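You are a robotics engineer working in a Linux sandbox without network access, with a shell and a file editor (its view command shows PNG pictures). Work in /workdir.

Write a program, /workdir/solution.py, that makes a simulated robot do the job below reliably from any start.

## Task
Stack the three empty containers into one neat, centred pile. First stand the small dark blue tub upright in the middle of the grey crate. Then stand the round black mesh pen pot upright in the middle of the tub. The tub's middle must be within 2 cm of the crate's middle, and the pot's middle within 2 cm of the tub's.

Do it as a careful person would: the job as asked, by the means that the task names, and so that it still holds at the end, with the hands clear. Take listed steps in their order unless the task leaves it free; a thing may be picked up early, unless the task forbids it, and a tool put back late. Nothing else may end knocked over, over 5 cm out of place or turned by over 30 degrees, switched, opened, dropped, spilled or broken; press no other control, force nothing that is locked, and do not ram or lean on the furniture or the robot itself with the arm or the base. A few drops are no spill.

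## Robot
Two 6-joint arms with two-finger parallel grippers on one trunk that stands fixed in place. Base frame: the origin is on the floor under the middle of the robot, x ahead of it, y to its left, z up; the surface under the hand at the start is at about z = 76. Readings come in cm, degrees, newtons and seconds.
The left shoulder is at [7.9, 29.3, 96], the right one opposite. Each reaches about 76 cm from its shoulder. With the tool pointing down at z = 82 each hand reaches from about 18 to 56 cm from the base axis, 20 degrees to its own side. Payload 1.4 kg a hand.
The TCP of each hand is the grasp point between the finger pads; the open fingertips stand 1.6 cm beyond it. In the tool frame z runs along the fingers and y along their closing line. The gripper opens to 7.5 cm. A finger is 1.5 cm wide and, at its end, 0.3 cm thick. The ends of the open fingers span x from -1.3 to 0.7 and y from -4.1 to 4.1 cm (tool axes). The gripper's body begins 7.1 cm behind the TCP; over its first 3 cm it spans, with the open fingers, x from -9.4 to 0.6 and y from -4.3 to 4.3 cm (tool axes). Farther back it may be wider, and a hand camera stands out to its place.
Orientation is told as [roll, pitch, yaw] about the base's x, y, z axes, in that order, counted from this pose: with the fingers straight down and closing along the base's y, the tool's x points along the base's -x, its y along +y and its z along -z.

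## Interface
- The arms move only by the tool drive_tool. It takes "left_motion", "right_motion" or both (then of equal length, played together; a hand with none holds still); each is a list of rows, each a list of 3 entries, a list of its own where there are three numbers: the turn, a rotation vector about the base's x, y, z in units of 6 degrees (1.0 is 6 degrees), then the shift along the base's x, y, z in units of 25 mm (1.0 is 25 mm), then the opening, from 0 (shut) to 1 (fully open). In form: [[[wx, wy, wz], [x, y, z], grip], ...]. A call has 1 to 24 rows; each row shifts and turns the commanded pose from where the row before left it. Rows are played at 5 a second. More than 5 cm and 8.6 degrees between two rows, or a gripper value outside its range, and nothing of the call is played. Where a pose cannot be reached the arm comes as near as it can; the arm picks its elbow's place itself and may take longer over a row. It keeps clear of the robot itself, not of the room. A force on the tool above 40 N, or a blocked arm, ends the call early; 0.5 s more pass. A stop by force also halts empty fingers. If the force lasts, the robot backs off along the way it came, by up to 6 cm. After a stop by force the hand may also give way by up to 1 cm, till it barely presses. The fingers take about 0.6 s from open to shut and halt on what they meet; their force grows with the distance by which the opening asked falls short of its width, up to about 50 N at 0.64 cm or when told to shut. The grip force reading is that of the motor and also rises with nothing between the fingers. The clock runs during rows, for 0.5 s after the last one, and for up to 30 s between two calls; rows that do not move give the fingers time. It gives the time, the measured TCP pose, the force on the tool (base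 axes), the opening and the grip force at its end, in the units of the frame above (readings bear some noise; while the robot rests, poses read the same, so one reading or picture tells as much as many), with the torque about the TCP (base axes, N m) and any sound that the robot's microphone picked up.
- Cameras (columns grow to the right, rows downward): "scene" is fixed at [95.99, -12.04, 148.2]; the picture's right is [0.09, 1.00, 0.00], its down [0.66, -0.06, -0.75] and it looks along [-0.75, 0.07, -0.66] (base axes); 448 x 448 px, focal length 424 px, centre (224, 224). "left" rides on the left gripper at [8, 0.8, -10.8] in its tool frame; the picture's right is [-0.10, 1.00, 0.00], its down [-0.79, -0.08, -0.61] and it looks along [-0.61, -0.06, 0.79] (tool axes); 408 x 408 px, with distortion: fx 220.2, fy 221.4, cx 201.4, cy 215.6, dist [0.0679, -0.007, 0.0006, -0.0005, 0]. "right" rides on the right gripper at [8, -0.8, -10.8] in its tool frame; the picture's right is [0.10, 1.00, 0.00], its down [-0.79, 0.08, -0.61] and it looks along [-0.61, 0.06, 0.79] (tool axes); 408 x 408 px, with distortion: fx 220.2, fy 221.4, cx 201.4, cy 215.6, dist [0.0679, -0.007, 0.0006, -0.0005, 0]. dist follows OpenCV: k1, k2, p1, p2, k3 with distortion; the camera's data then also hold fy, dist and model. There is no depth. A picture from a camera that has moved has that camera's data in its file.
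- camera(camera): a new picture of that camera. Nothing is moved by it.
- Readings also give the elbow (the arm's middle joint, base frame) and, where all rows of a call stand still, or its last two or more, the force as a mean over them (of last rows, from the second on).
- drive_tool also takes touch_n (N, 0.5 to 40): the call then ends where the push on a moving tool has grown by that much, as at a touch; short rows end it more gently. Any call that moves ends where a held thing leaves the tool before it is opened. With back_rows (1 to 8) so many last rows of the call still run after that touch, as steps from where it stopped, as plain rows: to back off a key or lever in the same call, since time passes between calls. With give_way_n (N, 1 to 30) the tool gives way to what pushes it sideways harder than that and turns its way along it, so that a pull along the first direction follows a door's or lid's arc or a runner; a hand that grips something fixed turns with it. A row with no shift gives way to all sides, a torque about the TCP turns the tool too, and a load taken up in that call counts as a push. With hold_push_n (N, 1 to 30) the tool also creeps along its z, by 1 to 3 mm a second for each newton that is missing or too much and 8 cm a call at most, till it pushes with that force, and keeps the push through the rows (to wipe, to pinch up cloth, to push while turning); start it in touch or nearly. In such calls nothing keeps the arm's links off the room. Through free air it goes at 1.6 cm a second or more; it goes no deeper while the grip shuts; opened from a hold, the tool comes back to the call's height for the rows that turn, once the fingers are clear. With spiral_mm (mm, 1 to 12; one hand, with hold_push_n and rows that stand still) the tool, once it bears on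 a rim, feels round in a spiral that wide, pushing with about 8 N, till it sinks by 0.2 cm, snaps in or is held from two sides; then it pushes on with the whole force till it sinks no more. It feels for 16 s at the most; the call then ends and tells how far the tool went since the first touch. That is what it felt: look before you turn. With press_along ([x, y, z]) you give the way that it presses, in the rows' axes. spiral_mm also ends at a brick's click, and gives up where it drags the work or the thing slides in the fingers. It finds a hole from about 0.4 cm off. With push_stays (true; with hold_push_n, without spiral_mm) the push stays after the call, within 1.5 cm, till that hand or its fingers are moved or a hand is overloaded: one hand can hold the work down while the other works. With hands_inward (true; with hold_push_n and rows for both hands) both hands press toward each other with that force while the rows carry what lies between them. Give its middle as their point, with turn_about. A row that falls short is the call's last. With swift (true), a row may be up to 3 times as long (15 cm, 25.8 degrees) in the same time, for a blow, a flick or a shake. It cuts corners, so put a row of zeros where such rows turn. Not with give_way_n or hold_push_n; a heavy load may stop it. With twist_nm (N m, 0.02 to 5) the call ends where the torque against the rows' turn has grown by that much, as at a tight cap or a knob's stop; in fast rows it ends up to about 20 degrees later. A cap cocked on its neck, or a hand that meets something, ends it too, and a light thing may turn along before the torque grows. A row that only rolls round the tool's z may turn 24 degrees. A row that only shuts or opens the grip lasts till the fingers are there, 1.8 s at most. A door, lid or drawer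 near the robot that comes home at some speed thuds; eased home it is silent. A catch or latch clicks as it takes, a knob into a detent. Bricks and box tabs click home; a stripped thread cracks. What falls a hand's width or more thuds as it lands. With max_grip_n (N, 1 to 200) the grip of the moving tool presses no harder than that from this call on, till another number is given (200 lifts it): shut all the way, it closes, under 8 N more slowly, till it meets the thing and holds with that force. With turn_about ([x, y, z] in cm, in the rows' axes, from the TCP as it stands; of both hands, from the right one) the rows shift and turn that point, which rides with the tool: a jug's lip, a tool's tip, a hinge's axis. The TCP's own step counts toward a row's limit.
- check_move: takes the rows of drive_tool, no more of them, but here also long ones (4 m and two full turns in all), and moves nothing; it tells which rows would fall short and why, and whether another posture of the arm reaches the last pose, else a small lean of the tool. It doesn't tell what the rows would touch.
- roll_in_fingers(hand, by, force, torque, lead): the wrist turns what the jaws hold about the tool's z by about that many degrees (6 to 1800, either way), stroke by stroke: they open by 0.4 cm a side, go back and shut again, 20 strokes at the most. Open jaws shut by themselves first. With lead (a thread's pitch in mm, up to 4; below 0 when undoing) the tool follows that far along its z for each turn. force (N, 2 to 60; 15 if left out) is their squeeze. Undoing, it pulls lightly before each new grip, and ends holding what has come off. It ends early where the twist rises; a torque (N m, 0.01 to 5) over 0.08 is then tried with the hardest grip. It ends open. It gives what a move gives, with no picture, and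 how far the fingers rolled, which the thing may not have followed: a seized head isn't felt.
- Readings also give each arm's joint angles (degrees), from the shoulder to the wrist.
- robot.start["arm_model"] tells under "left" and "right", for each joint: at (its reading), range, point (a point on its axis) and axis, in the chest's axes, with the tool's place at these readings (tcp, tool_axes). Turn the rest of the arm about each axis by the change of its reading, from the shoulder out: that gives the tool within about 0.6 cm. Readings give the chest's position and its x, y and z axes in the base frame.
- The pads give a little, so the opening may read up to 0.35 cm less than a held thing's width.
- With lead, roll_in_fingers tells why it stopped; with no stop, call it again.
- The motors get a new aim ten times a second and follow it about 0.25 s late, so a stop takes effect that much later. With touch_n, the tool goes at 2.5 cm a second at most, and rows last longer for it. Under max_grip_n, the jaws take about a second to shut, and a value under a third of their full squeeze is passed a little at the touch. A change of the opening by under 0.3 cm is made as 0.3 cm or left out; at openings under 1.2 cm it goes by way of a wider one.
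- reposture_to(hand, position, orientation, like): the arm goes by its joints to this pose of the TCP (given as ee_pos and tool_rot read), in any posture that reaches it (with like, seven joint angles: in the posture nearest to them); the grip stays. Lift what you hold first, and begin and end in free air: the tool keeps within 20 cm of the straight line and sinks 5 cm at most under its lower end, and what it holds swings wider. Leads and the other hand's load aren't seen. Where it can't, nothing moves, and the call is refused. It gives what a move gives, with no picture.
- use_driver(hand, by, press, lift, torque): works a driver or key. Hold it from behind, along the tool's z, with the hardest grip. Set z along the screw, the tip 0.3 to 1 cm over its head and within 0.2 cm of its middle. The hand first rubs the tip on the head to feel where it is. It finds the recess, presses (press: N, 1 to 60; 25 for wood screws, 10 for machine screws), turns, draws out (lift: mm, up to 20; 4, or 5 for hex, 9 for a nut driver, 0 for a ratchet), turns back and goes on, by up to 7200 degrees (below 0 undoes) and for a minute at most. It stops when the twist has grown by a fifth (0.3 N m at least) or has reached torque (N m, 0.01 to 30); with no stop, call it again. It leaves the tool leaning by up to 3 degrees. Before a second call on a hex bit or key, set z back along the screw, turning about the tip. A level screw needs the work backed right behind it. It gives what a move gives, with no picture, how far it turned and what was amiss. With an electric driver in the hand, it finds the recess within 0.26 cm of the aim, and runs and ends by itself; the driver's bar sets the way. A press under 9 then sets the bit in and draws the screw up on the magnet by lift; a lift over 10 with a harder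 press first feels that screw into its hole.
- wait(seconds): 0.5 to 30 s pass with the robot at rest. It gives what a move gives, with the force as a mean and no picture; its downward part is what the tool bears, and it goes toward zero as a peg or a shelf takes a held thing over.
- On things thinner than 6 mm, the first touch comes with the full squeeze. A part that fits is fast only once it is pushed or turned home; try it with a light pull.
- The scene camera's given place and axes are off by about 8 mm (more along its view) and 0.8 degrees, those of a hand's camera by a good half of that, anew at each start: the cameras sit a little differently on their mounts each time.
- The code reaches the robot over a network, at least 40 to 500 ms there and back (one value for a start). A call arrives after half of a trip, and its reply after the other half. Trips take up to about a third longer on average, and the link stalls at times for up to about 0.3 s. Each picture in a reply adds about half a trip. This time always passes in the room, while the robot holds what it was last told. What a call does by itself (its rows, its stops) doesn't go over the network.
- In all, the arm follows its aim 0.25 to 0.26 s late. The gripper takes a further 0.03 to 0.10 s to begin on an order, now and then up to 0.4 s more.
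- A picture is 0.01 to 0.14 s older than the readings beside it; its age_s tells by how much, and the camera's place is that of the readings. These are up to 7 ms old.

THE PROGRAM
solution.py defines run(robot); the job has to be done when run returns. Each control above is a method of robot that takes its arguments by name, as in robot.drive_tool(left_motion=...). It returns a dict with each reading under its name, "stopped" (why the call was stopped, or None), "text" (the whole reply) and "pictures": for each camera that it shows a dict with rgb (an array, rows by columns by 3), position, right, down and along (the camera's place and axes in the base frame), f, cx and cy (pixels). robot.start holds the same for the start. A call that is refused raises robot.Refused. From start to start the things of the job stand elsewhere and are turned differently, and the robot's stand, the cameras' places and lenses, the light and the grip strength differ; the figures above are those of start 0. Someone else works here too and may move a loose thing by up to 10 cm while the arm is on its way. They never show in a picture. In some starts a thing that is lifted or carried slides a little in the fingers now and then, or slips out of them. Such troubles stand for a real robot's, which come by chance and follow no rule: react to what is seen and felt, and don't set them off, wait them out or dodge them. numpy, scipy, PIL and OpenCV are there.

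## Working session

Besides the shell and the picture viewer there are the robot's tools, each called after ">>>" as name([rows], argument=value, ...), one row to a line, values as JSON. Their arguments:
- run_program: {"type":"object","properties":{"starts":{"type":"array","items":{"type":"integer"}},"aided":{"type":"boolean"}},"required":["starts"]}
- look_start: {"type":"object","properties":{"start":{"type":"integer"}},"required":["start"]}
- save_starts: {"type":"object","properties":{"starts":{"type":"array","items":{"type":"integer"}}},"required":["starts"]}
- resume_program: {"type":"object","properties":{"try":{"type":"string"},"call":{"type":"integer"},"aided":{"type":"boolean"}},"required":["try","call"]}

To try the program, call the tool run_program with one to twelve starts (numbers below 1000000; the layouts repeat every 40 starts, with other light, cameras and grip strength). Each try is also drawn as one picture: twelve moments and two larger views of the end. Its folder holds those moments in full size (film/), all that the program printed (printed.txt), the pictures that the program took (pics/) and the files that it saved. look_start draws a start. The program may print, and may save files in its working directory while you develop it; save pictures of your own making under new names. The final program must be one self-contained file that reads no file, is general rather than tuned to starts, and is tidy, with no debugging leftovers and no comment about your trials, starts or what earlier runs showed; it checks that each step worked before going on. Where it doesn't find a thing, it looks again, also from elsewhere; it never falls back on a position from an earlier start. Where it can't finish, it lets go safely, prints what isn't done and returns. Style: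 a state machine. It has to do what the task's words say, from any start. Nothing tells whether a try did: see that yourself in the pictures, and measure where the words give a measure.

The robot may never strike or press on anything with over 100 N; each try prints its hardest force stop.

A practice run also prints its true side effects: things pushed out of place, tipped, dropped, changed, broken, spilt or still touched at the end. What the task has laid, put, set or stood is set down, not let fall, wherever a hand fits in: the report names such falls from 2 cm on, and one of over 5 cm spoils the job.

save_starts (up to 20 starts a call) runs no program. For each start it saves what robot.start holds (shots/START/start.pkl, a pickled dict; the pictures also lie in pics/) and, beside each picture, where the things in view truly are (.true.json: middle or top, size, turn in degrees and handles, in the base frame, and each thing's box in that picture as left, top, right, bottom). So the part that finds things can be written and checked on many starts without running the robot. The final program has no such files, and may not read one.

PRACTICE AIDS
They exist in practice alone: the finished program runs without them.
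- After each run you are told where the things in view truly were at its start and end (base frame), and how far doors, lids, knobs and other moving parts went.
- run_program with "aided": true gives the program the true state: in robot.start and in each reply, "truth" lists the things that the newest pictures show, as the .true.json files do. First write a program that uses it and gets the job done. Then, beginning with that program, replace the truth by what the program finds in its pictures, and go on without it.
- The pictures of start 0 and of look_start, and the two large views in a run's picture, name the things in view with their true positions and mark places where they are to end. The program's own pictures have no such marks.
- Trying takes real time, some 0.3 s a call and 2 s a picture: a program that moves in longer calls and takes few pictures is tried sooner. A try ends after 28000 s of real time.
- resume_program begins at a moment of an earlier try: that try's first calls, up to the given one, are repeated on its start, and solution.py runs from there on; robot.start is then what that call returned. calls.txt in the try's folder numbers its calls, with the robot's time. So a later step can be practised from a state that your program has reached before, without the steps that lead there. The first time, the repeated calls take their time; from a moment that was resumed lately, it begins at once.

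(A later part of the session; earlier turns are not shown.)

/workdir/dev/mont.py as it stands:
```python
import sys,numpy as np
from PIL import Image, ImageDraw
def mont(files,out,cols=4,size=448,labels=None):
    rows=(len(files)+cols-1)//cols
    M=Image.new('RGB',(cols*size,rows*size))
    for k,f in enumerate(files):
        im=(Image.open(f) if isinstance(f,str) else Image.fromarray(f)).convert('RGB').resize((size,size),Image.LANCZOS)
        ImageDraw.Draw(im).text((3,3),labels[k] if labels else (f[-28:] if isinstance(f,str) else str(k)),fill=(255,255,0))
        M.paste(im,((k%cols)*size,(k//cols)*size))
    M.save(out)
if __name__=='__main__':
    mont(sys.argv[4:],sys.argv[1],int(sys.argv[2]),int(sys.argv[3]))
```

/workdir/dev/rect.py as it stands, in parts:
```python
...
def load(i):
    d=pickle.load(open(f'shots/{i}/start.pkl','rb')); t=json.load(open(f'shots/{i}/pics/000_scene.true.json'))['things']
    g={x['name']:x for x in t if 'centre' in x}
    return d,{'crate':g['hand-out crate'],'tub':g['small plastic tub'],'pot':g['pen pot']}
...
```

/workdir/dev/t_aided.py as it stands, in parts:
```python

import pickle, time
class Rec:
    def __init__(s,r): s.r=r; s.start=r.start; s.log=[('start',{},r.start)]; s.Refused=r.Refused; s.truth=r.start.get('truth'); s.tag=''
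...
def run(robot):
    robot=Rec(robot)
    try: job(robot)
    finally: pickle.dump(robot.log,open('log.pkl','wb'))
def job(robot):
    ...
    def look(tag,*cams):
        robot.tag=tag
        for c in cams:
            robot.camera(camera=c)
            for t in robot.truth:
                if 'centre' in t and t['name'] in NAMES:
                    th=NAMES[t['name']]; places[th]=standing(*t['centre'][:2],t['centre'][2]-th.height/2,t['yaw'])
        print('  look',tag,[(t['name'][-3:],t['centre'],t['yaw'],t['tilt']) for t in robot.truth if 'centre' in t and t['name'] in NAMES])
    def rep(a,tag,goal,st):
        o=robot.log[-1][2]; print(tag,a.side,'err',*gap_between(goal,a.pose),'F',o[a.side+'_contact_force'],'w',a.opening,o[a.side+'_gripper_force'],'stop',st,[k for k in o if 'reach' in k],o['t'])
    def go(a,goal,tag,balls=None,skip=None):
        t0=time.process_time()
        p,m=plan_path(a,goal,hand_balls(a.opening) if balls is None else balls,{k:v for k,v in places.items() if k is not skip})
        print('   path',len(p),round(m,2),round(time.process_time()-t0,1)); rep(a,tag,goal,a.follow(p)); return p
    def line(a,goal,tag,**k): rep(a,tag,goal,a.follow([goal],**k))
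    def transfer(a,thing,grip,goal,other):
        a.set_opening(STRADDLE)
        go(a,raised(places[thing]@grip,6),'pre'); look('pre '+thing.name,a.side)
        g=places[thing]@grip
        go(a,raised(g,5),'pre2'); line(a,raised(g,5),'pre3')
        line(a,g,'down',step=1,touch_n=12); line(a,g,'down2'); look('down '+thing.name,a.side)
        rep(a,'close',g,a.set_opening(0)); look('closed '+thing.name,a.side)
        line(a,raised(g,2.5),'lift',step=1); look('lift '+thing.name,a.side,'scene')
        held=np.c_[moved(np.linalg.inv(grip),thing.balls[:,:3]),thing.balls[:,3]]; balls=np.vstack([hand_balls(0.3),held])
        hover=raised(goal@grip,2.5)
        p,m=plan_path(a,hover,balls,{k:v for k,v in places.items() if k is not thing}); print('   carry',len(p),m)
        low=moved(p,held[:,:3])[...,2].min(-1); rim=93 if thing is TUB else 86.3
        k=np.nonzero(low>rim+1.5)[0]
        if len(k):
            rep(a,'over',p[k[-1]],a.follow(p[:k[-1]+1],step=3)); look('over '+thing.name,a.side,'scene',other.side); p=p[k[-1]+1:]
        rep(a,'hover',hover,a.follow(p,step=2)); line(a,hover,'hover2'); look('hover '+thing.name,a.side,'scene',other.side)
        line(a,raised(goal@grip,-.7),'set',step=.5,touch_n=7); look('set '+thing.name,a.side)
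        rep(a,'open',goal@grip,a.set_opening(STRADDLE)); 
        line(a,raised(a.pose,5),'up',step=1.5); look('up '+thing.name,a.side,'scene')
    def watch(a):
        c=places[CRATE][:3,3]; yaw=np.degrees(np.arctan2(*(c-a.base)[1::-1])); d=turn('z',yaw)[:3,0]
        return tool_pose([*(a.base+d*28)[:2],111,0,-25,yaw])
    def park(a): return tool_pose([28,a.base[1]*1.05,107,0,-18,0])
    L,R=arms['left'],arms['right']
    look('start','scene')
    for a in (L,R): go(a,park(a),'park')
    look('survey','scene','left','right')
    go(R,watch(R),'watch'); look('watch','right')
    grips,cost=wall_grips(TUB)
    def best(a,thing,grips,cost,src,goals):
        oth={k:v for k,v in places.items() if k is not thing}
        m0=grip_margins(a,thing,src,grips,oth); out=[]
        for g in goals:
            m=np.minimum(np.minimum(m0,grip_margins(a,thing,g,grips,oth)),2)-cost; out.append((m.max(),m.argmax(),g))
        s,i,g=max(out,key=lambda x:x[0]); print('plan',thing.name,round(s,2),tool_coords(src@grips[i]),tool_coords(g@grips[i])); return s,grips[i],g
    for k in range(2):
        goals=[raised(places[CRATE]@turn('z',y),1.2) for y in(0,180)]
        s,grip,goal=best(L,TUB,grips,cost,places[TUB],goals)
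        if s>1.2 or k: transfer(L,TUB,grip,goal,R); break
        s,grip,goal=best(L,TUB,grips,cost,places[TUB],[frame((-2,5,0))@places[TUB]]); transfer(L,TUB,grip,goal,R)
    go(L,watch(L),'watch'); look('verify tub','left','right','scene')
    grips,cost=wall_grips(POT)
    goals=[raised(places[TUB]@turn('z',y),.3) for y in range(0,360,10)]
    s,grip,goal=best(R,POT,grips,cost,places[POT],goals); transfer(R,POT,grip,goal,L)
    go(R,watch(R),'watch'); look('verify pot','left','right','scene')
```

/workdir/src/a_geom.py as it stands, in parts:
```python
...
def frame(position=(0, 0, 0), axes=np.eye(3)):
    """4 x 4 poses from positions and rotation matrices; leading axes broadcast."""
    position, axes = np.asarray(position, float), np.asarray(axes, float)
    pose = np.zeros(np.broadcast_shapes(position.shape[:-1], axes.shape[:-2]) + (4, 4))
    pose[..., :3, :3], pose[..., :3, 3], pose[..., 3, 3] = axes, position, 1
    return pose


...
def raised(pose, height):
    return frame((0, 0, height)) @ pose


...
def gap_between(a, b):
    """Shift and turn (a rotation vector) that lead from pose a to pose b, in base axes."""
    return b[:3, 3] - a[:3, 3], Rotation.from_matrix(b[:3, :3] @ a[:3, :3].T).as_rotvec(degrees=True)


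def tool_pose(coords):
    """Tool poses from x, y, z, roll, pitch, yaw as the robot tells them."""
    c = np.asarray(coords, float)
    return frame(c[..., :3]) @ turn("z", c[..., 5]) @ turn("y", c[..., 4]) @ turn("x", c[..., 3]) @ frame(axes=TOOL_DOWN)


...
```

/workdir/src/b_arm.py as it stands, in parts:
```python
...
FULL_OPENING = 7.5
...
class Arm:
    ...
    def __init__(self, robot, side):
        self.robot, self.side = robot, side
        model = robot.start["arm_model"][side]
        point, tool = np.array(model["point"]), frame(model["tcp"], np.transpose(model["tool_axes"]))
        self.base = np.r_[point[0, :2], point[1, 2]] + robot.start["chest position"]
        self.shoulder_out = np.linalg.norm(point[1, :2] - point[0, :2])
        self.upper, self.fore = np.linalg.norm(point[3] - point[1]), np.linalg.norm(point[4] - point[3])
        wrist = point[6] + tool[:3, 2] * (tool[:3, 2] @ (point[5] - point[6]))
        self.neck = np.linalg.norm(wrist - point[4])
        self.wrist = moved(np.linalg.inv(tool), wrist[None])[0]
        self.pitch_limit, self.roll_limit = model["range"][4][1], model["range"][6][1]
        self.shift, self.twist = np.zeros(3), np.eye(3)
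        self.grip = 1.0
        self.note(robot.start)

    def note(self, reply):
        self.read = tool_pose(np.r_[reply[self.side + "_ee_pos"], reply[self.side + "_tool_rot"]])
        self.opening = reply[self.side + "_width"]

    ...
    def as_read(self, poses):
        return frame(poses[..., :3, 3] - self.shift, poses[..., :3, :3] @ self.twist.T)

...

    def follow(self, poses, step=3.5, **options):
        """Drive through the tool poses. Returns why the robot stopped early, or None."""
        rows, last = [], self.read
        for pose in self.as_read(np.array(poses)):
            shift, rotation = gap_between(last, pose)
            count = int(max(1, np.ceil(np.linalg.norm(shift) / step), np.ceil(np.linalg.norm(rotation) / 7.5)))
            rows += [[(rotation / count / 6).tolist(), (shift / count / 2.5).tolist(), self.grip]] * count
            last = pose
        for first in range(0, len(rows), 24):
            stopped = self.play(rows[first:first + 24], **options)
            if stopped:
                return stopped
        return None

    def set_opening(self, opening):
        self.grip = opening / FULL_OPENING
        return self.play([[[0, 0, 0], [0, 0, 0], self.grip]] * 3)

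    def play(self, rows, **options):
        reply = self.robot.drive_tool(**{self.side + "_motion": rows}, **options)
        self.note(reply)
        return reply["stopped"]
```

View /workdir/pics/m3.png

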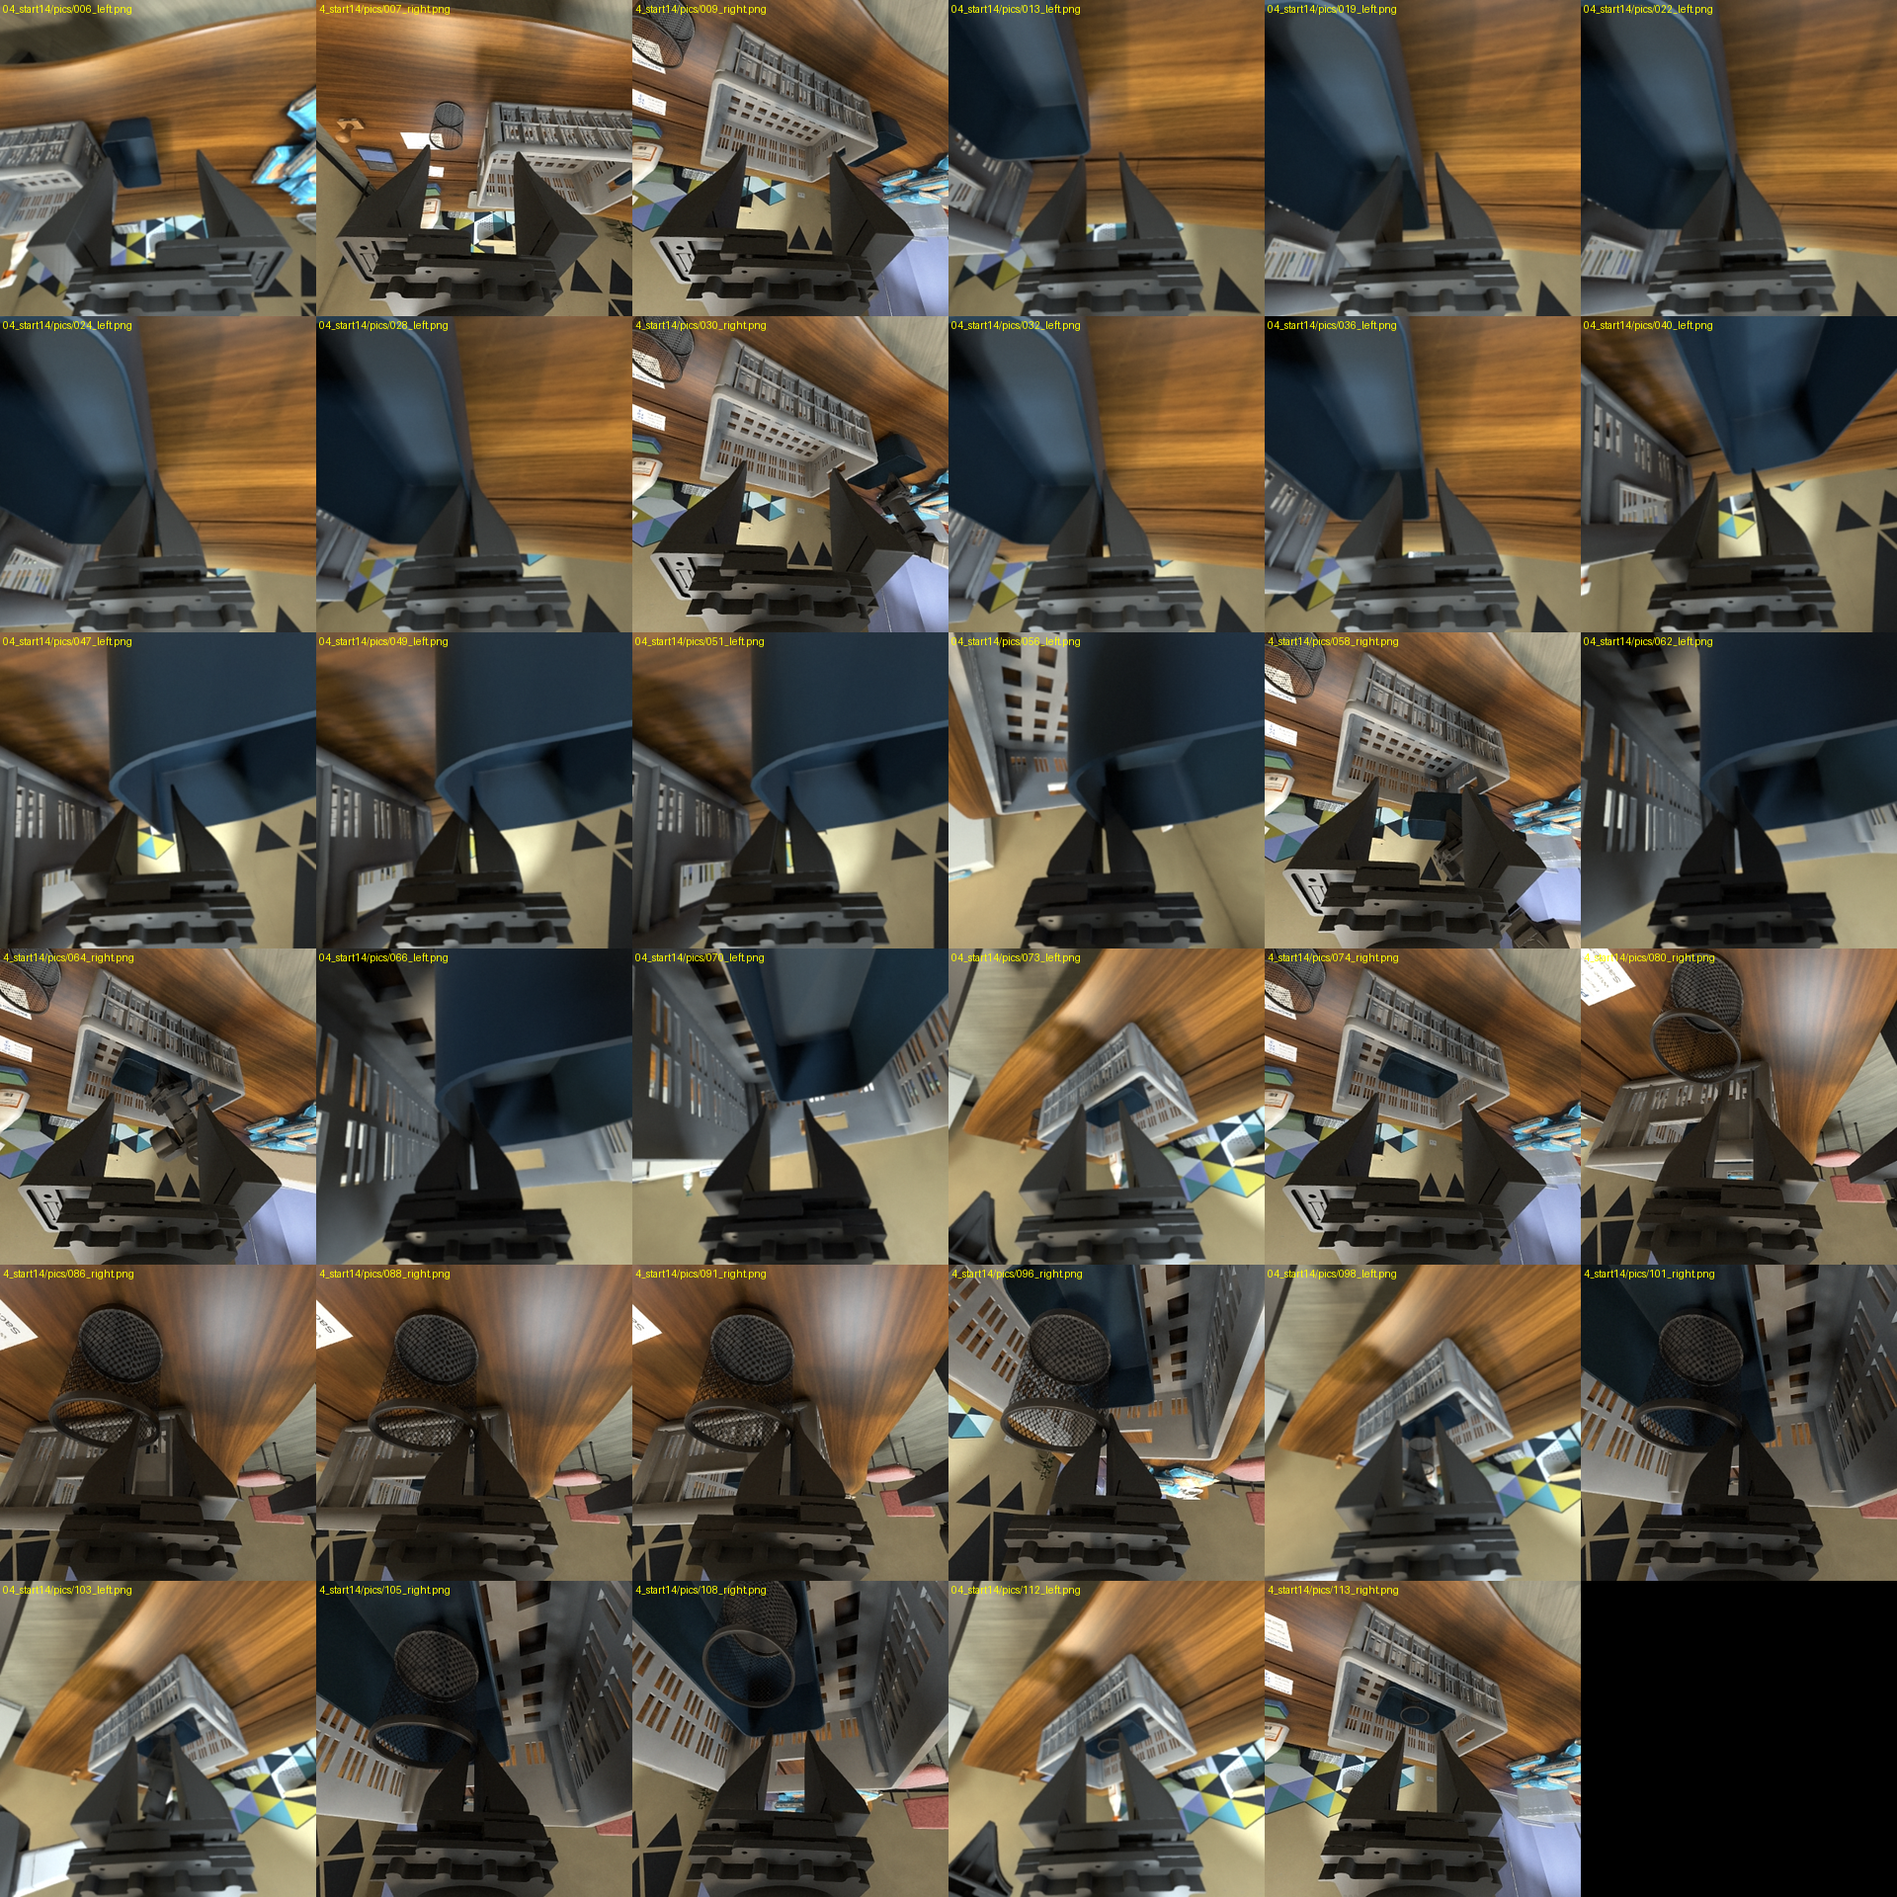

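```bash
cd /workdir; python3 - <<'E'
s=open('src/b_arm.py').read()
i=s.index('    def follow(')
s=s[:i]+'''    def follow(self, poses, step=3.5, **options):
        """Drive through the tool poses. Returns why the robot stopped early, or None."""
        return self.command_through(self.as_read(np.array(poses)), step, **options)

    def settle(self, goal, tolerance=0.3, tries=3):
        """Take up what the soft joints leave between the tool and a nearby goal."""
        for _ in range(tries):
            shift, rotation = gap_between(self.pose, goal)
            if np.linalg.norm(shift) < tolerance and np.linalg.norm(rotation) < 4 * tolerance:
                break
            axes = Rotation.from_rotvec(rotation, degrees=True).as_matrix() @ self.command[:3, :3]
            stopped = self.command_through([frame(self.command[:3, 3] + shift, axes)], 1.0)
            if stopped:
                return stopped
        return None

    def command_through(self, commands, step, **options):
        rows = []
        for command in commands:
            shift, rotation = gap_between(self.command, command)
            count = int(max(1, np.ceil(np.linalg.norm(shift) / step), np.ceil(np.linalg.norm(rotation) / 7.5)))
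            rows += [[(rotation / count / 6).tolist(), (shift / count / 2.5).tolist(), self.grip]] * count
            self.command = command
        for first in range(0, len(rows), 24):
            stopped = self.play(rows[first:first + 24], **options)
            if stopped:
                self.command = self.read
                return stopped
        return None

    def set_opening(self, opening):
        self.grip = opening / FULL_OPENING
        return self.play([[[0, 0, 0], [0, 0, 0], self.grip]] * 3)

    def play(self, rows, **options):
        reply = self.robot.drive_tool(**{self.side + "_motion": rows}, **options)
        self.note(reply)
        return reply["stopped"] or next((key for key in reply if "out of reach" in key), None)
'''
s=s.replace("        self.note(robot.start)\n","        self.note(robot.start)\n        self.command = self.read\n")
open('src/b_arm.py','w').write(s)
s=open('dev/t_aided.py').read()
s=s.replace("import pickle, time\n","import pickle, time, builtins\nOUT=None\ndef print(*a):\n    builtins.print(*a,file=OUT,flush=True)\n")
s=s.replace("    robot=Rec(robot)\n","    global OUT\n    OUT=open('dbg.txt','w'); robot=Rec(robot)\n")
s=s.replace("    def transfer(","    def settle(a,goal,tag): rep(a,tag,goal,a.settle(goal))\n    def transfer(")
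s=s.replace("line(a,raised(g,5),'pre3')","settle(a,raised(g,5),'pre3'); look('pre3 '+thing.name,a.side); g=places[thing]@grip")
s=s.replace("line(a,g,'down',step=1,touch_n=12); line(a,g,'down2'); look('down '+thing.name,a.side)","line(a,g,'down',step=1); settle(a,g,'down2'); look('down '+thing.name,a.side)")
s=s.replace("; look('closed '+thing.name,a.side)","")
s=s.replace("line(a,hover,'hover2')","settle(a,hover,'hover2')").replace(",'scene',other.side)",",'scene')")
s=s.replace("line(a,raised(goal@grip,-.7),'set',step=.5,touch_n=7)","line(a,raised(goal@grip,-.2),'set',step=.5); settle(a,raised(goal@grip,-.2),'set2')")
s=s.replace("    go(R,watch(R),'watch'); look('watch','right')\n","    rep(R,'empty',R.pose,R.set_opening(0))\n")
s=s.replace("look('verify tub','left','right','scene')","look('verify tub','left','scene'); go(L,park(L),'park')").replace("look('verify pot','left','right','scene')","look('verify pot','right','scene')")
s=s.replace("return tool_pose([*(a.base+d*28)[:2],111,0,-25,yaw])","return tool_pose([*(a.base+d*min(37,np.hypot(*(c-a.base)[:2])-14))[:2],106,0,-18,yaw])")
s=s.replace("go(L,watch(L),'watch');","go(L,watch(L),'watch'); L.set_opening(7.5);").replace("go(R,watch(R),'watch');","go(R,watch(R),'watch'); R.set_opening(7.5);")
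open('dev/t_aided.py','w').write(s)
E
cat src/a_geom.py src/b_arm.py src/c_plan.py dev/t_aided.py > solution.py; python3 -c "import solution"
```

```text
(no output)
```

>>> run_program(starts=[1,4,9,16,19,27,37,22], aided=true)

```text
start 1: the program ran to its end; ended at 84 s after 74 calls; force stops 0; side effects: none; picture: runs/005_start1/film.png
truly, at the start (base frame, cm): small plastic tub middle [39.0, 29.0, 80.5], turned 0.0 degrees; crate top [42.0, -2.0, 77.2], turned -90.0 degrees; pen pot middle [33.0, -32.0, 80.9], turned -90.0 degrees; small plastic tub top [39.0, 29.0, 76.3], turned 0.0 degrees; hand-out crate middle [42.0, -2.0, 84.5], turned -90.0 degrees; packing card middle [45.0, -41.0, 76.0], turned -86.0 degrees
truly, at the end (base frame, cm): small plastic tub middle [41.2, -1.5, 81.7], turned -84.0 degrees; crate top [42.0, -2.0, 77.2], turned -90.0 degrees; pen pot middle [41.4, -1.2, 82.4], turned -86.0 degrees; small plastic tub top [41.2, -1.5, 77.5], turned -84.0 degrees; hand-out crate middle [42.0, -2.0, 84.5], turned -90.0 degrees; packing card middle [45.0, -41.0, 76.0], turned -86.0 degrees
truly, parts that move: kitchen scale tare button slides from 0 (shut) to 2 (open) mm: -0 at the start, -0 to -0 on the way, -0 at the end

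start 4: the program ran to its end; ended at 102 s after 74 calls; force stops 0; side effects: none; picture: runs/005_start4/film.png
truly, at the start (base frame, cm): small plastic tub middle [44.0, 34.0, 80.5], turned 0.0 degrees; crate top [47.0, 3.0, 77.2], turned -90.0 degrees; pen pot middle [38.0, -27.0, 80.9], turned -90.0 degrees; small plastic tub top [44.0, 34.0, 76.3], turned 0.0 degrees; hand-out crate middle [47.0, 3.0, 84.5], turned -90.0 degrees; wet wipe pack middle [33.4, 83.8, 78.5], turned -40.0 degrees; packing card middle [50.0, -36.0, 76.0], turned -86.0 degrees; travel wipe sachet middle [35.3, 88.8, 81.5], turned -78.0 degrees
truly, at the end (base frame, cm): small plastic tub middle [47.0, 2.8, 81.7], turned -90.0 degrees; crate top [47.0, 3.0, 77.2], turned -90.0 degrees; pen pot middle [47.4, 2.3, 82.4], turned -86.0 degrees; small plastic tub top [47.0, 2.8, 77.5], turned -90.0 degrees; hand-out crate middle [47.0, 3.0, 84.5], turned -90.0 degrees; packing card middle [50.0, -36.0, 76.0], turned -86.0 degrees

start 9: the program ran to its end; ended at 110 s after 102 calls; force stops 0; side effects: none; picture: runs/005_start9/film.png
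truly, at the start (base frame, cm): small plastic tub middle [49.0, 39.0, 80.5], turned 0.0 degrees; crate top [52.0, 8.0, 77.2], turned -90.0 degrees; pen pot middle [43.0, -22.0, 80.9], turned -90.0 degrees; small plastic tub top [49.0, 39.0, 76.3], turned 0.0 degrees; hand-out crate middle [52.0, 8.0, 84.5], turned -90.0 degrees; wet wipe pack middle [38.4, 88.8, 78.5], turned -40.0 degrees; travel wipe sachet middle [40.3, 93.8, 81.5], turned -78.0 degrees; wet wipe pack middle [46.4, 95.9, 78.5], turned -37.0 degrees
truly, at the end (base frame, cm): small plastic tub middle [52.9, 6.7, 81.7], turned -92.0 degrees; pen pot middle [53.2, 7.6, 82.4], turned -84.0 degrees; small plastic tub top [52.9, 6.7, 77.5], turned -92.0 degrees; hand-out crate middle [52.0, 8.0, 84.5], turned -90.0 degrees; packing card middle [55.0, -31.0, 76.0], turned -86.0 degrees
truly, parts that move: kitchen scale tare button slides from 0 (shut) to 2 (open) mm: -0 at the start, -0 to -0 on the way, -0 at the end

start 16: the program ran to its end; ended at 87 s after 75 calls; force stops 0; side effects: none; picture: runs/005_start16/film.png
truly, at the start (base frame, cm): small plastic tub middle [39.0, 29.0, 80.5], turned 0.0 degrees; crate top [42.0, -2.0, 77.2], turned -90.0 degrees; pen pot middle [33.0, -32.0, 80.9], turned -90.0 degrees; small plastic tub top [39.0, 29.0, 76.3], turned 0.0 degrees; hand-out crate middle [42.0, -2.0, 84.5], turned -90.0 degrees; packing card middle [45.0, -41.0, 76.0], turned -86.0 degrees
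truly, at the end (base frame, cm): small plastic tub middle [42.4, -1.6, 81.7], turned -91.0 degrees; crate top [42.0, -2.0, 77.2], turned -90.0 degrees; pen pot middle [42.4, -1.9, 82.4], turned -95.0 degrees; small plastic tub top [42.4, -1.6, 77.5], turned -91.0 degrees; hand-out crate middle [42.0, -2.0, 84.5], turned -90.0 degrees; packing card middle [45.0, -41.0, 76.0], turned -86.0 degrees

start 19: the program ran to its end; ended at 130 s after 98 calls; force stops 0; side effects: none; picture: runs/005_start19/film.png
truly, at the start (base frame, cm): small plastic tub middle [44.0, 19.0, 80.5], turned 0.0 degrees; crate top [47.0, -12.0, 77.2], turned -90.0 degrees; pen pot middle [38.0, -42.0, 80.9], turned -90.0 degrees; small plastic tub top [44.0, 19.0, 76.3], turned 0.0 degrees; hand-out crate middle [47.0, -12.0, 84.5], turned -90.0 degrees; wet wipe pack middle [33.4, 68.8, 78.5], turned -40.0 degrees; travel wipe sachet middle [35.3, 73.8, 81.5], turned -78.0 degrees; wet wipe pack middle [50.2, 70.9, 83.6], turned -7.0 degrees; wet wipe pack middle [41.4, 75.9, 78.5], turned -37.0 degrees; wet wipe pack middle [60.8, 66.2, 78.5], turned -4.0 degrees; wet wipe pack middle [59.2, 76.5, 87.6], turned -88.0 degrees; packing card middle [50.0, -51.0, 76.0], turned -86.0 degrees
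truly, at the end (base frame, cm): small plastic tub middle [45.6, -12.2, 81.7], turned -90.0 degrees; crate top [47.0, -12.0, 77.2], turned -90.0 degrees; pen pot middle [46.2, -12.9, 82.4], turned -65.0 degrees; small plastic tub top [45.6, -12.2, 77.5], turned -90.0 degrees; hand-out crate middle [47.0, -12.0, 84.5], turned -90.0 degrees
truly, parts that move: kitchen scale tare button slides from 0 (shut) to 2 (open) mm: -0 at the start, -0 to -0 on the way, -0 at the end

start 27: the program ran to its end; ended at 90 s after 71 calls; force stops 0; side effects: none; picture: runs/005_start27/film.png
truly, at the start (base frame, cm): small plastic tub middle [44.0, 34.0, 80.5], turned 0.0 degrees; crate top [47.0, 3.0, 77.2], turned -90.0 degrees; pen pot middle [38.0, -27.0, 80.9], turned -90.0 degrees; small plastic tub top [44.0, 34.0, 76.3], turned 0.0 degrees; hand-out crate middle [47.0, 3.0, 84.5], turned -90.0 degrees; packing card middle [50.0, -36.0, 76.0], turned -86.0 degrees
truly, at the end (base frame, cm): small plastic tub middle [46.7, 3.8, 81.7], turned -90.0 degrees; crate top [47.0, 3.0, 77.2], turned -90.0 degrees; pen pot middle [46.9, 5.2, 82.4], turned -81.0 degrees; small plastic tub top [46.7, 3.8, 77.5], turned -90.0 degrees; hand-out crate middle [47.0, 3.0, 84.5], turned -90.0 degrees

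start 37: the program ran to its end; ended at 92 s after 76 calls; force stops 0; side effects: none; picture: runs/005_start37/film.png
truly, at the start (base frame, cm): small plastic tub middle [39.0, 39.0, 80.5], turned 0.0 degrees; crate top [42.0, 8.0, 77.2], turned -90.0 degrees; pen pot middle [33.0, -22.0, 80.9], turned -90.0 degrees; small plastic tub top [39.0, 39.0, 76.3], turned 0.0 degrees; packing card middle [45.0, -31.0, 76.0], turned -86.0 degrees; rubber stamp middle [39.0, -50.0, 79.9], turned -80.0 degrees; ink pad middle [57.0, -49.0, 76.8], turned -95.0 degrees; filled-in packing slip middle [62.5, -32.0, 76.2], its own corners [[59.5, -25.2, 76.0], [58.0, -37.8, 76.0], [65.5, -38.8, 76.0], [67.0, -26.2, 76.0]], 100% lying open; wet wipe pack middle [28.4, 88.8, 78.5], turned -40.0 degrees; hand-out crate middle [42.0, 8.0, 84.5], turned -90.0 degrees
truly, at the end (base frame, cm): small plastic tub middle [42.4, 7.9, 81.7], turned -92.0 degrees; crate top [42.0, 8.0, 77.2], turned -90.0 degrees; pen pot middle [42.7, 7.1, 82.4], turned -92.0 degrees; small plastic tub top [42.4, 7.9, 77.5], turned -92.0 degrees; hand-out crate middle [42.0, 8.0, 84.5], turned -90.0 degrees; packing card middle [45.0, -31.0, 76.0], turned -86.0 degrees
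truly, parts that move: kitchen scale tare button slides from 0 (shut) to 2 (open) mm: -0 at the start, -0 to -0 on the way, -0 at the end

start 22: the program ran to its end; ended at 105 s after 102 calls; force stops 0; side effects: none; picture: runs/005_start22/film.png
truly, at the start (base frame, cm): small plastic tub middle [54.0, 29.0, 80.5], turned 0.0 degrees; pen pot middle [48.0, -32.0, 80.9], turned -90.0 degrees; small plastic tub top [54.0, 29.0, 76.3], turned 0.0 degrees; hand-out crate middle [57.0, -2.0, 84.5], turned -90.0 degrees; wet wipe pack middle [43.4, 78.8, 78.5], turned -40.0 degrees; travel wipe sachet middle [45.3, 83.8, 81.5], turned -78.0 degrees; wet wipe pack middle [51.4, 85.9, 78.5], turned -37.0 degrees; wet wipe pack middle [60.2, 80.9, 83.6], turned -7.0 degrees; packing card middle [60.0, -41.0, 76.0], turned -86.0 degrees
truly, at the end (base frame, cm): small plastic tub middle [56.4, -3.2, 81.7], turned -92.0 degrees; pen pot middle [56.7, -3.6, 82.4], turned -83.0 degrees; hand-out crate middle [57.0, -2.0, 84.5], turned -90.0 degrees
truly, parts that move: kitchen scale tare button slides from 0 (shut) to 2 (open) mm: -0 at the start, -0 to -0 on the way, -0 at the end
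```

```bash
cd /workdir; for s in 1 4 9 16 19 27 37 22; do echo "== $s"; grep -E "plan|carry|stop [^N]|empty|\['" runs/005_start$s/dbg.txt | cut -c1-200; grep -E "look (survey|pre|down|lift|over|hover|set|up)" runs/005_start$s/dbg.txt | python3 -c "
import sys,re
o=''
for l in sys.stdin:
    tag=l[7:l.index('[')].strip(); L=eval(l[l.index('['):]); n=tag[-3:]
    if tag=='survey': o+=str([(x[0],x[1][:2]) for x in L])+'\n'; continue
    x=[x for x in L if x[0]==n]
    if x: o+=f'{tag[:-4]} {x[0][1]} {x[0][2]:.0f}/{x[0][3]}; '.replace(', ',' ')+('\n' if tag.startswith('up') else '')
print(o)"; done
```

```text
== 1
empty right err [-0.0 -0.0  0.1] [0.2 0.0 0.1] F [0.8, -0.1, -1.0] w 0.0 43.4 stop None [] 7.6
plan tub 1.91 [ 39.0  35.1  83.9  -5.7 -34.9   3.3] [ 48.1  -2.0  85.1  -5.7 -34.9 -86.7]
   carry 39 1.9817962234380246
plan pot 2.0 [ 36.8 -31.3  85.2  -0.0 -20.0 100.0] [ 44.5  -0.4  86.7   0.0 -20.0 106.0]
   carry 35 1.717065925612952
[('tub', [39.0, 29.0]), ('pot', [33.0, -32.0]), ('ate', [42.0, -2.0])]
pre [43.5 26.5 80.5] 0/0; pre3 [43.5 26.5 80.5] 0/0; down [43.5 26.5 80.5] 0/0; lift [42.6 26.7 82.0] -2/3; over [42.3 6.7 99.0] -33/5; hover [42.4 -1.8 82.9] -92/3; set [42.7 -2.2 81.8] -92/0; up [42.7 -2.2 81.7] -92/0; 
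pre [33.0 -32.0 80.9] -90/0; pre3 [33.0 -32.0 80.9] -90/0; down [33.0 -32.0 80.9] -90/0; lift [33.1 -31.5 82.9] -96/3; over [41.1 -4.8 93.7] -93/1; hover [41.0 -1.4 84.7] -86/4; set [41.1 -1.3 82.6] -87/3; up [41.4 -1.2 82.4] -86/0; 

== 4
empty right err [0.0 0.0 0.0] [ 0.2 -0.1  0.4] F [1.1, 0.6, -0.3] w 0.0 37.9 stop None [] 10.8
plan tub 1.4 [ 44.0  40.1  83.9  -6.1 -39.8   3.9] [ 53.1   3.0  85.1  -6.1 -39.8 -86.1]
   carry 40 1.5335049948265222
plan pot 2.0 [ 34.4 -25.7  85.2   0.0 -20.0  70.0] [ 43.4   4.1  86.7   0.0 -20.0  70.0]
   carry 34 1.717065925612959
[('tub', [44.0, 34.0]), ('pot', [38.0, -27.0]), ('ate', [47.0, 3.0])]
pre [44.0 34.0 80.5] 0/0; pre3 [44.0 34.0 80.5] 0/0; down [44.0 34.0 80.5] 0/0; lift [43.3 33.7 82.2] 0/2; over [47.0 12.6 100.1] -28/5; hover [47.0 2.9 84.2] -90/1; set [47.0 2.8 81.8] -90/0; up [47.0 2.8 81.7] -90/0; 
pre [38.0 -27.0 80.9] -90/0; pre3 [38.0 -27.0 80.9] -90/0; down [38.0 -27.0 80.9] -90/0; lift [37.1 -26.8 82.6] -87/2; over [46.6 -1.8 93.4] -89/5; hover [47.2 2.2 84.4] -86/2; set [47.4 2.4 82.5] -86/2; up [47.4 2.3 82.4] -86/0; 

== 9
empty right err [0.0 0.0 0.1] [-0.2 -0.1  0.3] F [0.4, -0.8, -1.1] w 0.0 33.3 stop None [] 9.5
plan tub 1.14 [ 53.0  45.1  83.9  -4.8 -10.0   0.8] [ 45.9  12.0  85.1  -4.8 -10.0  90.8]
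plan tub 2.0 [ 49.0  45.1  83.9  -5.0 -19.9   1.7] [ 47.0  50.1  83.9  -5.0 -19.9   1.7]
   carry 4 2.2860831312133314
plan tub 2.0 [ 46.6  39.0  83.9   5.0 -19.9  -4.7] [ 45.9   8.0  85.1   5.0 -19.9 -91.7]
   carry 37 2.30842405688675
plan pot 1.91 [ 39.4 -20.7  85.2   0.0 -35.0  70.0] [ 49.4   8.2  86.7   0.0 -35.0  67.0]
   carry 34 1.7170659256129448
[('tub', [49.0, 39.0]), ('pot', [43.0, -22.0]), ('ate', [52.0, 8.0])]
pre [49.0 39.0 80.5] 0/0; pre3 [49.0 39.0 80.5] 0/0; down [49.0 39.0 80.5] 0/0; lift [48.2 39.4 81.5] -3/3; hover [46.5 44.8 82.6] -3/4; set [46.9 45.0 80.7] -3/2; up [46.9 45.1 80.5] -3/0; 
pre [46.9 45.1 80.5] -3/0; pre3 [46.9 45.1 80.5] -3/0; down [46.9 45.1 80.5] -3/0; lift [46.4 45.3 82.1] -5/3; over [51.6 17.6 100.7] -65/13; hover [52.4 6.9 84.6] -92/5; set [52.6 6.6 82.5] -92/6; up [52.9 6.7 81.7] -93/0; 
pre [43.0 -22.0 80.9] -90/0; pre3 [43.0 -22.0 80.9] -90/0; down [43.0 -22.0 80.9] -90/0; lift [42.4 -21.6 82.8] -83/1; over [52.0 3.4 93.4] -87/4; hover [53.0 7.4 84.4] -85/3; set [53.2 7.5 82.6] -85/3; up [53.2 7.6 82.4] -84/0; 

== 16
empty right err [0.0 0.0 0.0] [-0.1 -0.1  0.1] F [0.9, -0.5, -1.5] w 0.0 40.0 stop None [] 7.8
plan tub 1.91 [ 39.0  35.1  83.9  -5.7 -34.9   3.3] [ 48.1  -2.0  85.1  -5.7 -34.9 -86.7]
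   carry 40 2.7253527703273193
plan pot 2.0 [ 36.8 -31.3  85.2  -0.0 -20.0 100.0] [ 46.1  -1.0  86.7  -0.0 -20.0  99.0]
   carry 34 1.7170659256129448
[('tub', [39.0, 29.0]), ('pot', [33.0, -32.0]), ('ate', [42.0, -2.0])]
pre [39.0 29.0 80.5] 0/0; pre3 [39.0 29.0 80.5] 0/0; down [39.0 29.0 80.5] 0/0; lift [38.2 28.8 82.2] -1/2; over [41.8 8.1 99.5] -29/4; hover [42.1 -1.6 83.8] -92/1; set [42.3 -1.6 81.8] -91/0; up [42.3 -1.6 81.7] -91/0; 
pre [33.0 -32.0 80.9] -90/0; pre3 [33.0 -32.0 80.9] -90/0; down [33.0 -32.0 80.9] -90/0; lift [32.7 -31.6 83.3] -96/5; over [42.1 -5.9 93.7] -103/2; hover [42.3 -2.0 84.8] -97/5; set [42.3 -2.0 82.7] -97/5; up [42.4 -1.9 82.4] -95/0; 

== 19
empty right err [0.0 0.1 0.0] [-0.0  0.0  0.1] F [0.4, -0.2, -1.2] w 0.0 37.2 stop None [] 9.6
plan tub -0.39 [ 44.0  12.9  83.9   5.0 -19.9  -1.7] [ 40.9 -12.0  85.1   5.0 -19.9 -91.7]
plan tub 2.0 [ 44.0  25.1  83.9  -5.0 -19.9   1.7] [ 42.0  30.1  83.9  -5.0 -19.9   1.7]
   carry 4 2.4249542116343576
plan tub 1.97 [ 41.5  18.1  83.9   5.2 -24.9  -4.2] [ 40.9 -12.0  85.1   5.2 -24.9 -92.2]
   carry 37 2.698613000473131
plan pot 2.0 [ 34.4 -40.7  85.2   0.0 -20.0  70.0] [ 43.8 -10.9  86.7   0.0 -20.0  68.0]
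   carry 34 1.7170659256129448
open right err [0.3 0.3 0.9] [ 1.3 -1.4  0.1] F [0.5, -0.7, 0.3] w 3.04 0.0 stop right hand out of reach, approached as far as the arm can ['right hand out of reach, approached as far as the arm can']
[('tub', [44.0, 19.0]), ('pot', [38.0, -42.0]), ('ate', [47.0, -12.0])]
pre [48.4 23.4 80.5] -3/0; pre3 [48.4 23.4 80.5] -3/0; down [48.4 23.4 80.5] -3/0; lift [47.5 23.4 81.8] -5/2; hover [41.6 24.1 83.0] -2/1; set [41.7 24.2 80.6] -2/1; up [41.7 24.2 80.5] -2/0; 
pre [41.7 24.2 80.5] -2/0; pre3 [41.7 24.2 80.5] -2/0; down [41.7 24.2 80.5] -2/0; lift [41.3 24.4 82.0] -4/2; over [45.8 -4.1 99.6] -73/9; hover [47.1 -12.1 83.8] -93/1; set [47.2 -12.3 81.8] -92/1; up [47.3 -12.3 81.7] -92/0; 
pre [38.0 -42.0 80.9] -90/0; pre3 [38.0 -42.0 80.9] -90/0; down [38.0 -42.0 80.9] -90/0; lift [37.8 -40.1 82.3] -65/2; over [46.5 -16.8 93.0] -69/7; hover [47.2 -13.3 84.1] -67/5; set [47.8 -12.9 82.6] -67/3; up [46.2 -12.9 82.4] -65/0; 

== 27
empty right err [-0.0  0.0  0.0] [0.1 0.0 0.2] F [0.4, -0.7, -1.7] w 0.0 43.9 stop None [] 9.1
plan tub 1.4 [ 44.0  40.1  83.9  -6.1 -39.8   3.9] [ 53.1   3.0  85.1  -6.1 -39.8 -86.1]
   carry 40 1.531700225026917
plan pot 2.0 [ 34.4 -25.7  85.2   0.0 -20.0  70.0] [ 43.1   5.1  86.7   0.0 -20.0  70.0]
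   carry 35 1.717065925612959
[('tub', [44.0, 34.0]), ('pot', [38.0, -27.0]), ('ate', [47.0, 3.0])]
pre [44.0 34.0 80.5] 0/0; pre3 [44.0 34.0 80.5] 0/0; down [44.0 34.0 80.5] 0/0; lift [43.3 33.6 82.4] 0/2; over [46.9 12.9 100.0] -29/5; hover [47.0 3.9 84.0] -90/3; set [46.9 3.9 82.2] -90/3; up [46.7 3.8 81.7] -90/0; 
pre [38.0 -27.0 80.9] -90/0; pre3 [38.0 -27.0 80.9] -90/0; down [38.0 -27.0 80.9] -90/0; lift [38.0 -26.6 83.2] -82/6; over [46.3 1.0 94.0] -85/9; hover [47.0 5.4 85.4] -82/5; set [46.7 5.2 82.9] -82/5; up [46.9 5.2 82.4] -81/0; 

== 37
empty right err [0.0 0.0 0.0] [0.1 0.0 0.0] F [-0.2, 0.0, -2.2] w 0.0 37.1 stop None [] 8.2
plan tub 2.0 [ 39.0  45.1  83.9  -5.0 -19.9   1.7] [ 48.1   8.0  85.1  -5.0 -19.9 -88.3]
   carry 43 2.9023134272570275
plan pot 2.0 [ 29.4 -20.7  85.2   0.0 -20.0  70.0] [ 38.9   9.3  86.7   0.0 -20.0  68.0]
   carry 35 1.717065925612952
[('tub', [39.0, 39.0]), ('pot', [33.0, -22.0]), ('ate', [42.0, 8.0])]
pre [34.9 45.1 80.5] 1/0; pre3 [34.9 45.1 80.5] 1/0; down [34.9 45.1 80.5] 1/0; lift [34.5 44.8 82.3] -1/1; over [41.6 16.8 100.3] -30/5; hover [42.4 8.2 84.2] -92/2; set [42.5 7.9 81.9] -92/1; up [42.4 7.9 81.7] -92/0; 
pre [33.0 -22.0 80.9] -90/0; pre3 [33.0 -22.0 80.9] -90/0; down [33.0 -22.0 80.9] -90/0; lift [32.1 -22.2 82.7] -91/2; over [41.9 2.7 93.2] -95/6; hover [42.5 6.8 84.0] -92/3; set [42.7 7.1 82.5] -92/2; up [42.7 7.1 82.4] -92/0; 

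== 22
empty right err [-0.1 -0.0  0.2] [ 0.3 -0.5  0.2] F [0.3, -0.8, -0.3] w 0.0 35.2 stop None [] 8.5
plan tub -0.39 [ 54.0  22.9  83.9   5.0 -19.9  -1.7] [ 50.9  -2.0  85.1   5.0 -19.9 -91.7]
plan tub 2.0 [ 54.0  35.1  83.9  -5.0 -19.9   1.7] [ 52.0  40.1  83.9  -5.0 -19.9   1.7]
   carry 4 2.1203366437263895
plan tub 1.94 [ 51.2  28.1  83.9   5.4 -29.9  -6.7] [ 50.9  -2.0  85.1   5.4 -29.9 -92.7]
   carry 37 2.113211853029952
plan pot 1.94 [ 44.4 -30.7  85.2  -0.0 -30.0  70.0] [ 54.0  -1.7  86.7   0.0 -30.0  66.0]
   carry 35 1.7170659256129448
open right err [0.3 0.2 0.6] [ 0.7 -1.1  0.1] F [2.8, 0.5, 0.9] w 3.01 0.0 stop right hand out of reach, approached as far as the arm can ['right hand out of reach, approached as far as the arm can'] 
[('tub', [54.0, 29.0]), ('pot', [48.0, -32.0])]
pre [54.0 29.0 80.5] 0/0; pre3 [54.0 29.0 80.5] 0/0; down [54.0 29.0 80.5] 0/0; lift [52.9 29.0 81.5] -4/3; hover [51.6 34.1 82.9] -4/2; set [51.6 34.1 80.7] -4/1; up [51.6 34.2 80.5] -4/0; 
pre [51.6 34.2 80.5] -4/0; pre3 [51.6 34.2 80.5] -4/0; down [51.6 34.2 80.5] -4/0; lift [51.0 34.3 81.9] -7/3; over [55.3 7.7 100.6] -65/11; hover [57.0 -2.9 84.3] -94/2; set [57.4 -3.3 82.0] -94/3; up [57.5 -3.3 81.7] -94/0; 
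pre [41.1 -30.5 80.9] -92/0; pre3 [39.9 -30.3 80.9] -92/0; down [39.9 -30.3 80.9] -92/0; lift [39.2 -29.6 82.5] -83/3; over [56.2 -7.4 93.2] -88/4; hover [57.3 -4.0 84.3] -85/3; set [57.8 -3.7 82.5] -85/2; up [56.7 -3.6 82.4] -83/0; 
```

```bash
cd /workdir; grep -E "look (hover|set|up|verify) pot|^(set|set2|open|up) right" runs/005_start19/dbg.txt | cut -c1-170;  grep -E "look (over|hover|set|up|verify) pot|^(set|set2|open|up) right" runs/005_start1/dbg.txt | cut -c1-170; python3 - <<'E'
import pickle,sys
sys.path.insert(0,'dev')
from mont import mont
ims=[];lab=[]
for s in (19,1,22):
    L=pickle.load(open(f'runs/005_start{s}/log.pkl','rb'))
    for n,k,o in L:
        for key in o:
            if 'out of reach' in key: print(s,key,o[key],o['right_joint angles'])
        if n=='camera' and k['tag'] in('over pot','set pot','up pot','verify pot') and k['camera']=='right': ims.append(o['pictures']['right']['rgb']); lab.append(f'{s} '+k['tag'])
print([k for k in L[-1][2]], L[-1][2]['text'])
mont(ims,'pics/m3.png',4,408,lab)
E
```

```text
  look hover pot [('tub', [47.3, -12.3, 81.7], -92.0, 0), ('pot', [47.2, -13.3, 84.1], -67.0, 5), ('ate', [47.0, -12.0, 84.5], -90.0, 0)]
set right err [0.4 0.2 1.1] [ 0.7 -1.0 -0.1] F [3.5, 0.6, 6.0] w 0.34 55.0 stop None [] 114.3
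set2 right err [0.4 0.2 0.8] [ 0.9 -1.3 -0.0] F [-1.5, -0.6, 14.6] w 0.34 54.9 stop None [] 117.8
  look set pot [('tub', [47.3, -12.3, 81.7], -92.0, 0), ('pot', [47.8, -12.9, 82.6], -67.0, 3), ('ate', [47.0, -12.0, 84.5], -90.0, 0)]
open right err [0.3 0.3 0.9] [ 1.3 -1.4  0.1] F [0.5, -0.7, 0.3] w 3.04 0.0 stop right hand out of reach, approached as far as the arm can ['right hand out of reach, appr
up right err [ 0.0 -0.1 -0.7] [ 2.7 -4.0 -0.1] F [-2.3, -0.4, -2.7] w 3.04 0.1 stop None [] 122.8
  look up pot [('tub', [45.6, -12.2, 81.7], -90.0, 0), ('pot', [46.2, -12.9, 82.4], -65.0, 0), ('ate', [47.0, -12.0, 84.5], -90.0, 0)]
  look verify pot [('tub', [45.6, -12.2, 81.7], -90.0, 0), ('pot', [46.2, -12.9, 82.4], -65.0, 0), ('ate', [47.0, -12.0, 84.5], -90.0, 0)]
  look over pot [('tub', [40.8, -1.5, 81.7], -84.0, 0), ('pot', [41.1, -4.8, 93.7], -93.0, 1), ('ate', [42.0, -2.0, 84.5], -90.0, 0)]
  look hover pot [('tub', [40.8, -1.5, 81.7], -84.0, 0), ('pot', [41.0, -1.4, 84.7], -86.0, 4), ('ate', [42.0, -2.0, 84.5], -90.0, 0)]
set right err [ 0.1 -0.0  0.4] [-0.1 -0.1  0.2] F [3.8, 2.5, 1.9] w 0.38 57.5 stop None [] 73.2
set2 right err [ 0.1 -0.0  0.3] [ 0.2 -0.4 -0.1] F [-1.7, -0.7, 4.2] w 0.38 58.4 stop None [] 75.6
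  look set pot [('tub', [40.8, -1.5, 81.7], -84.0, 0), ('pot', [41.1, -1.3, 82.6], -87.0, 3), ('ate', [42.0, -2.0, 84.5], -90.0, 0)]
open right err [ 0.0 -0.1 -0.4] [-0.1  0.1 -0.2] F [-0.7, 0.1, 2.2] w 2.97 0.0 stop None [] 77.2
up right err [ 0.0 -0.0  0.1] [0.0 0.0 0.0] F [4.6, 2.9, 0.7] w 2.97 0.0 stop None [] 79.0
  look up pot [('tub', [41.2, -1.5, 81.7], -84.0, 0), ('pot', [41.4, -1.2, 82.4], -86.0, 0), ('ate', [42.0, -2.0, 84.5], -90.0, 0)]
  look verify pot [('tub', [41.2, -1.5, 81.7], -84.0, 0), ('pot', [41.4, -1.2, 82.4], -86.0, 0), ('ate', [42.0, -2.0, 84.5], -90.0, 0)]
19 right hand out of reach, approached as far as the arm can row 1 (row 1: the arm can't take that pose from this posture; short by 0.0 cm and 6.0 degrees) [25.4, 28.9, 0.0, 91.7, 42.5, 76.1, -40.7]
22 right hand out of reach, approached as far as the arm can row 1 (row 1: the arm can't take that pose from this posture; short by 0.0 cm and 5.0 degrees) [27.6, 55.4, 0.0, 49.8, 49.2, 71.8, -34.5]
['stopped', 'text', 'taken', 'truth', 'pictures'] taken
```

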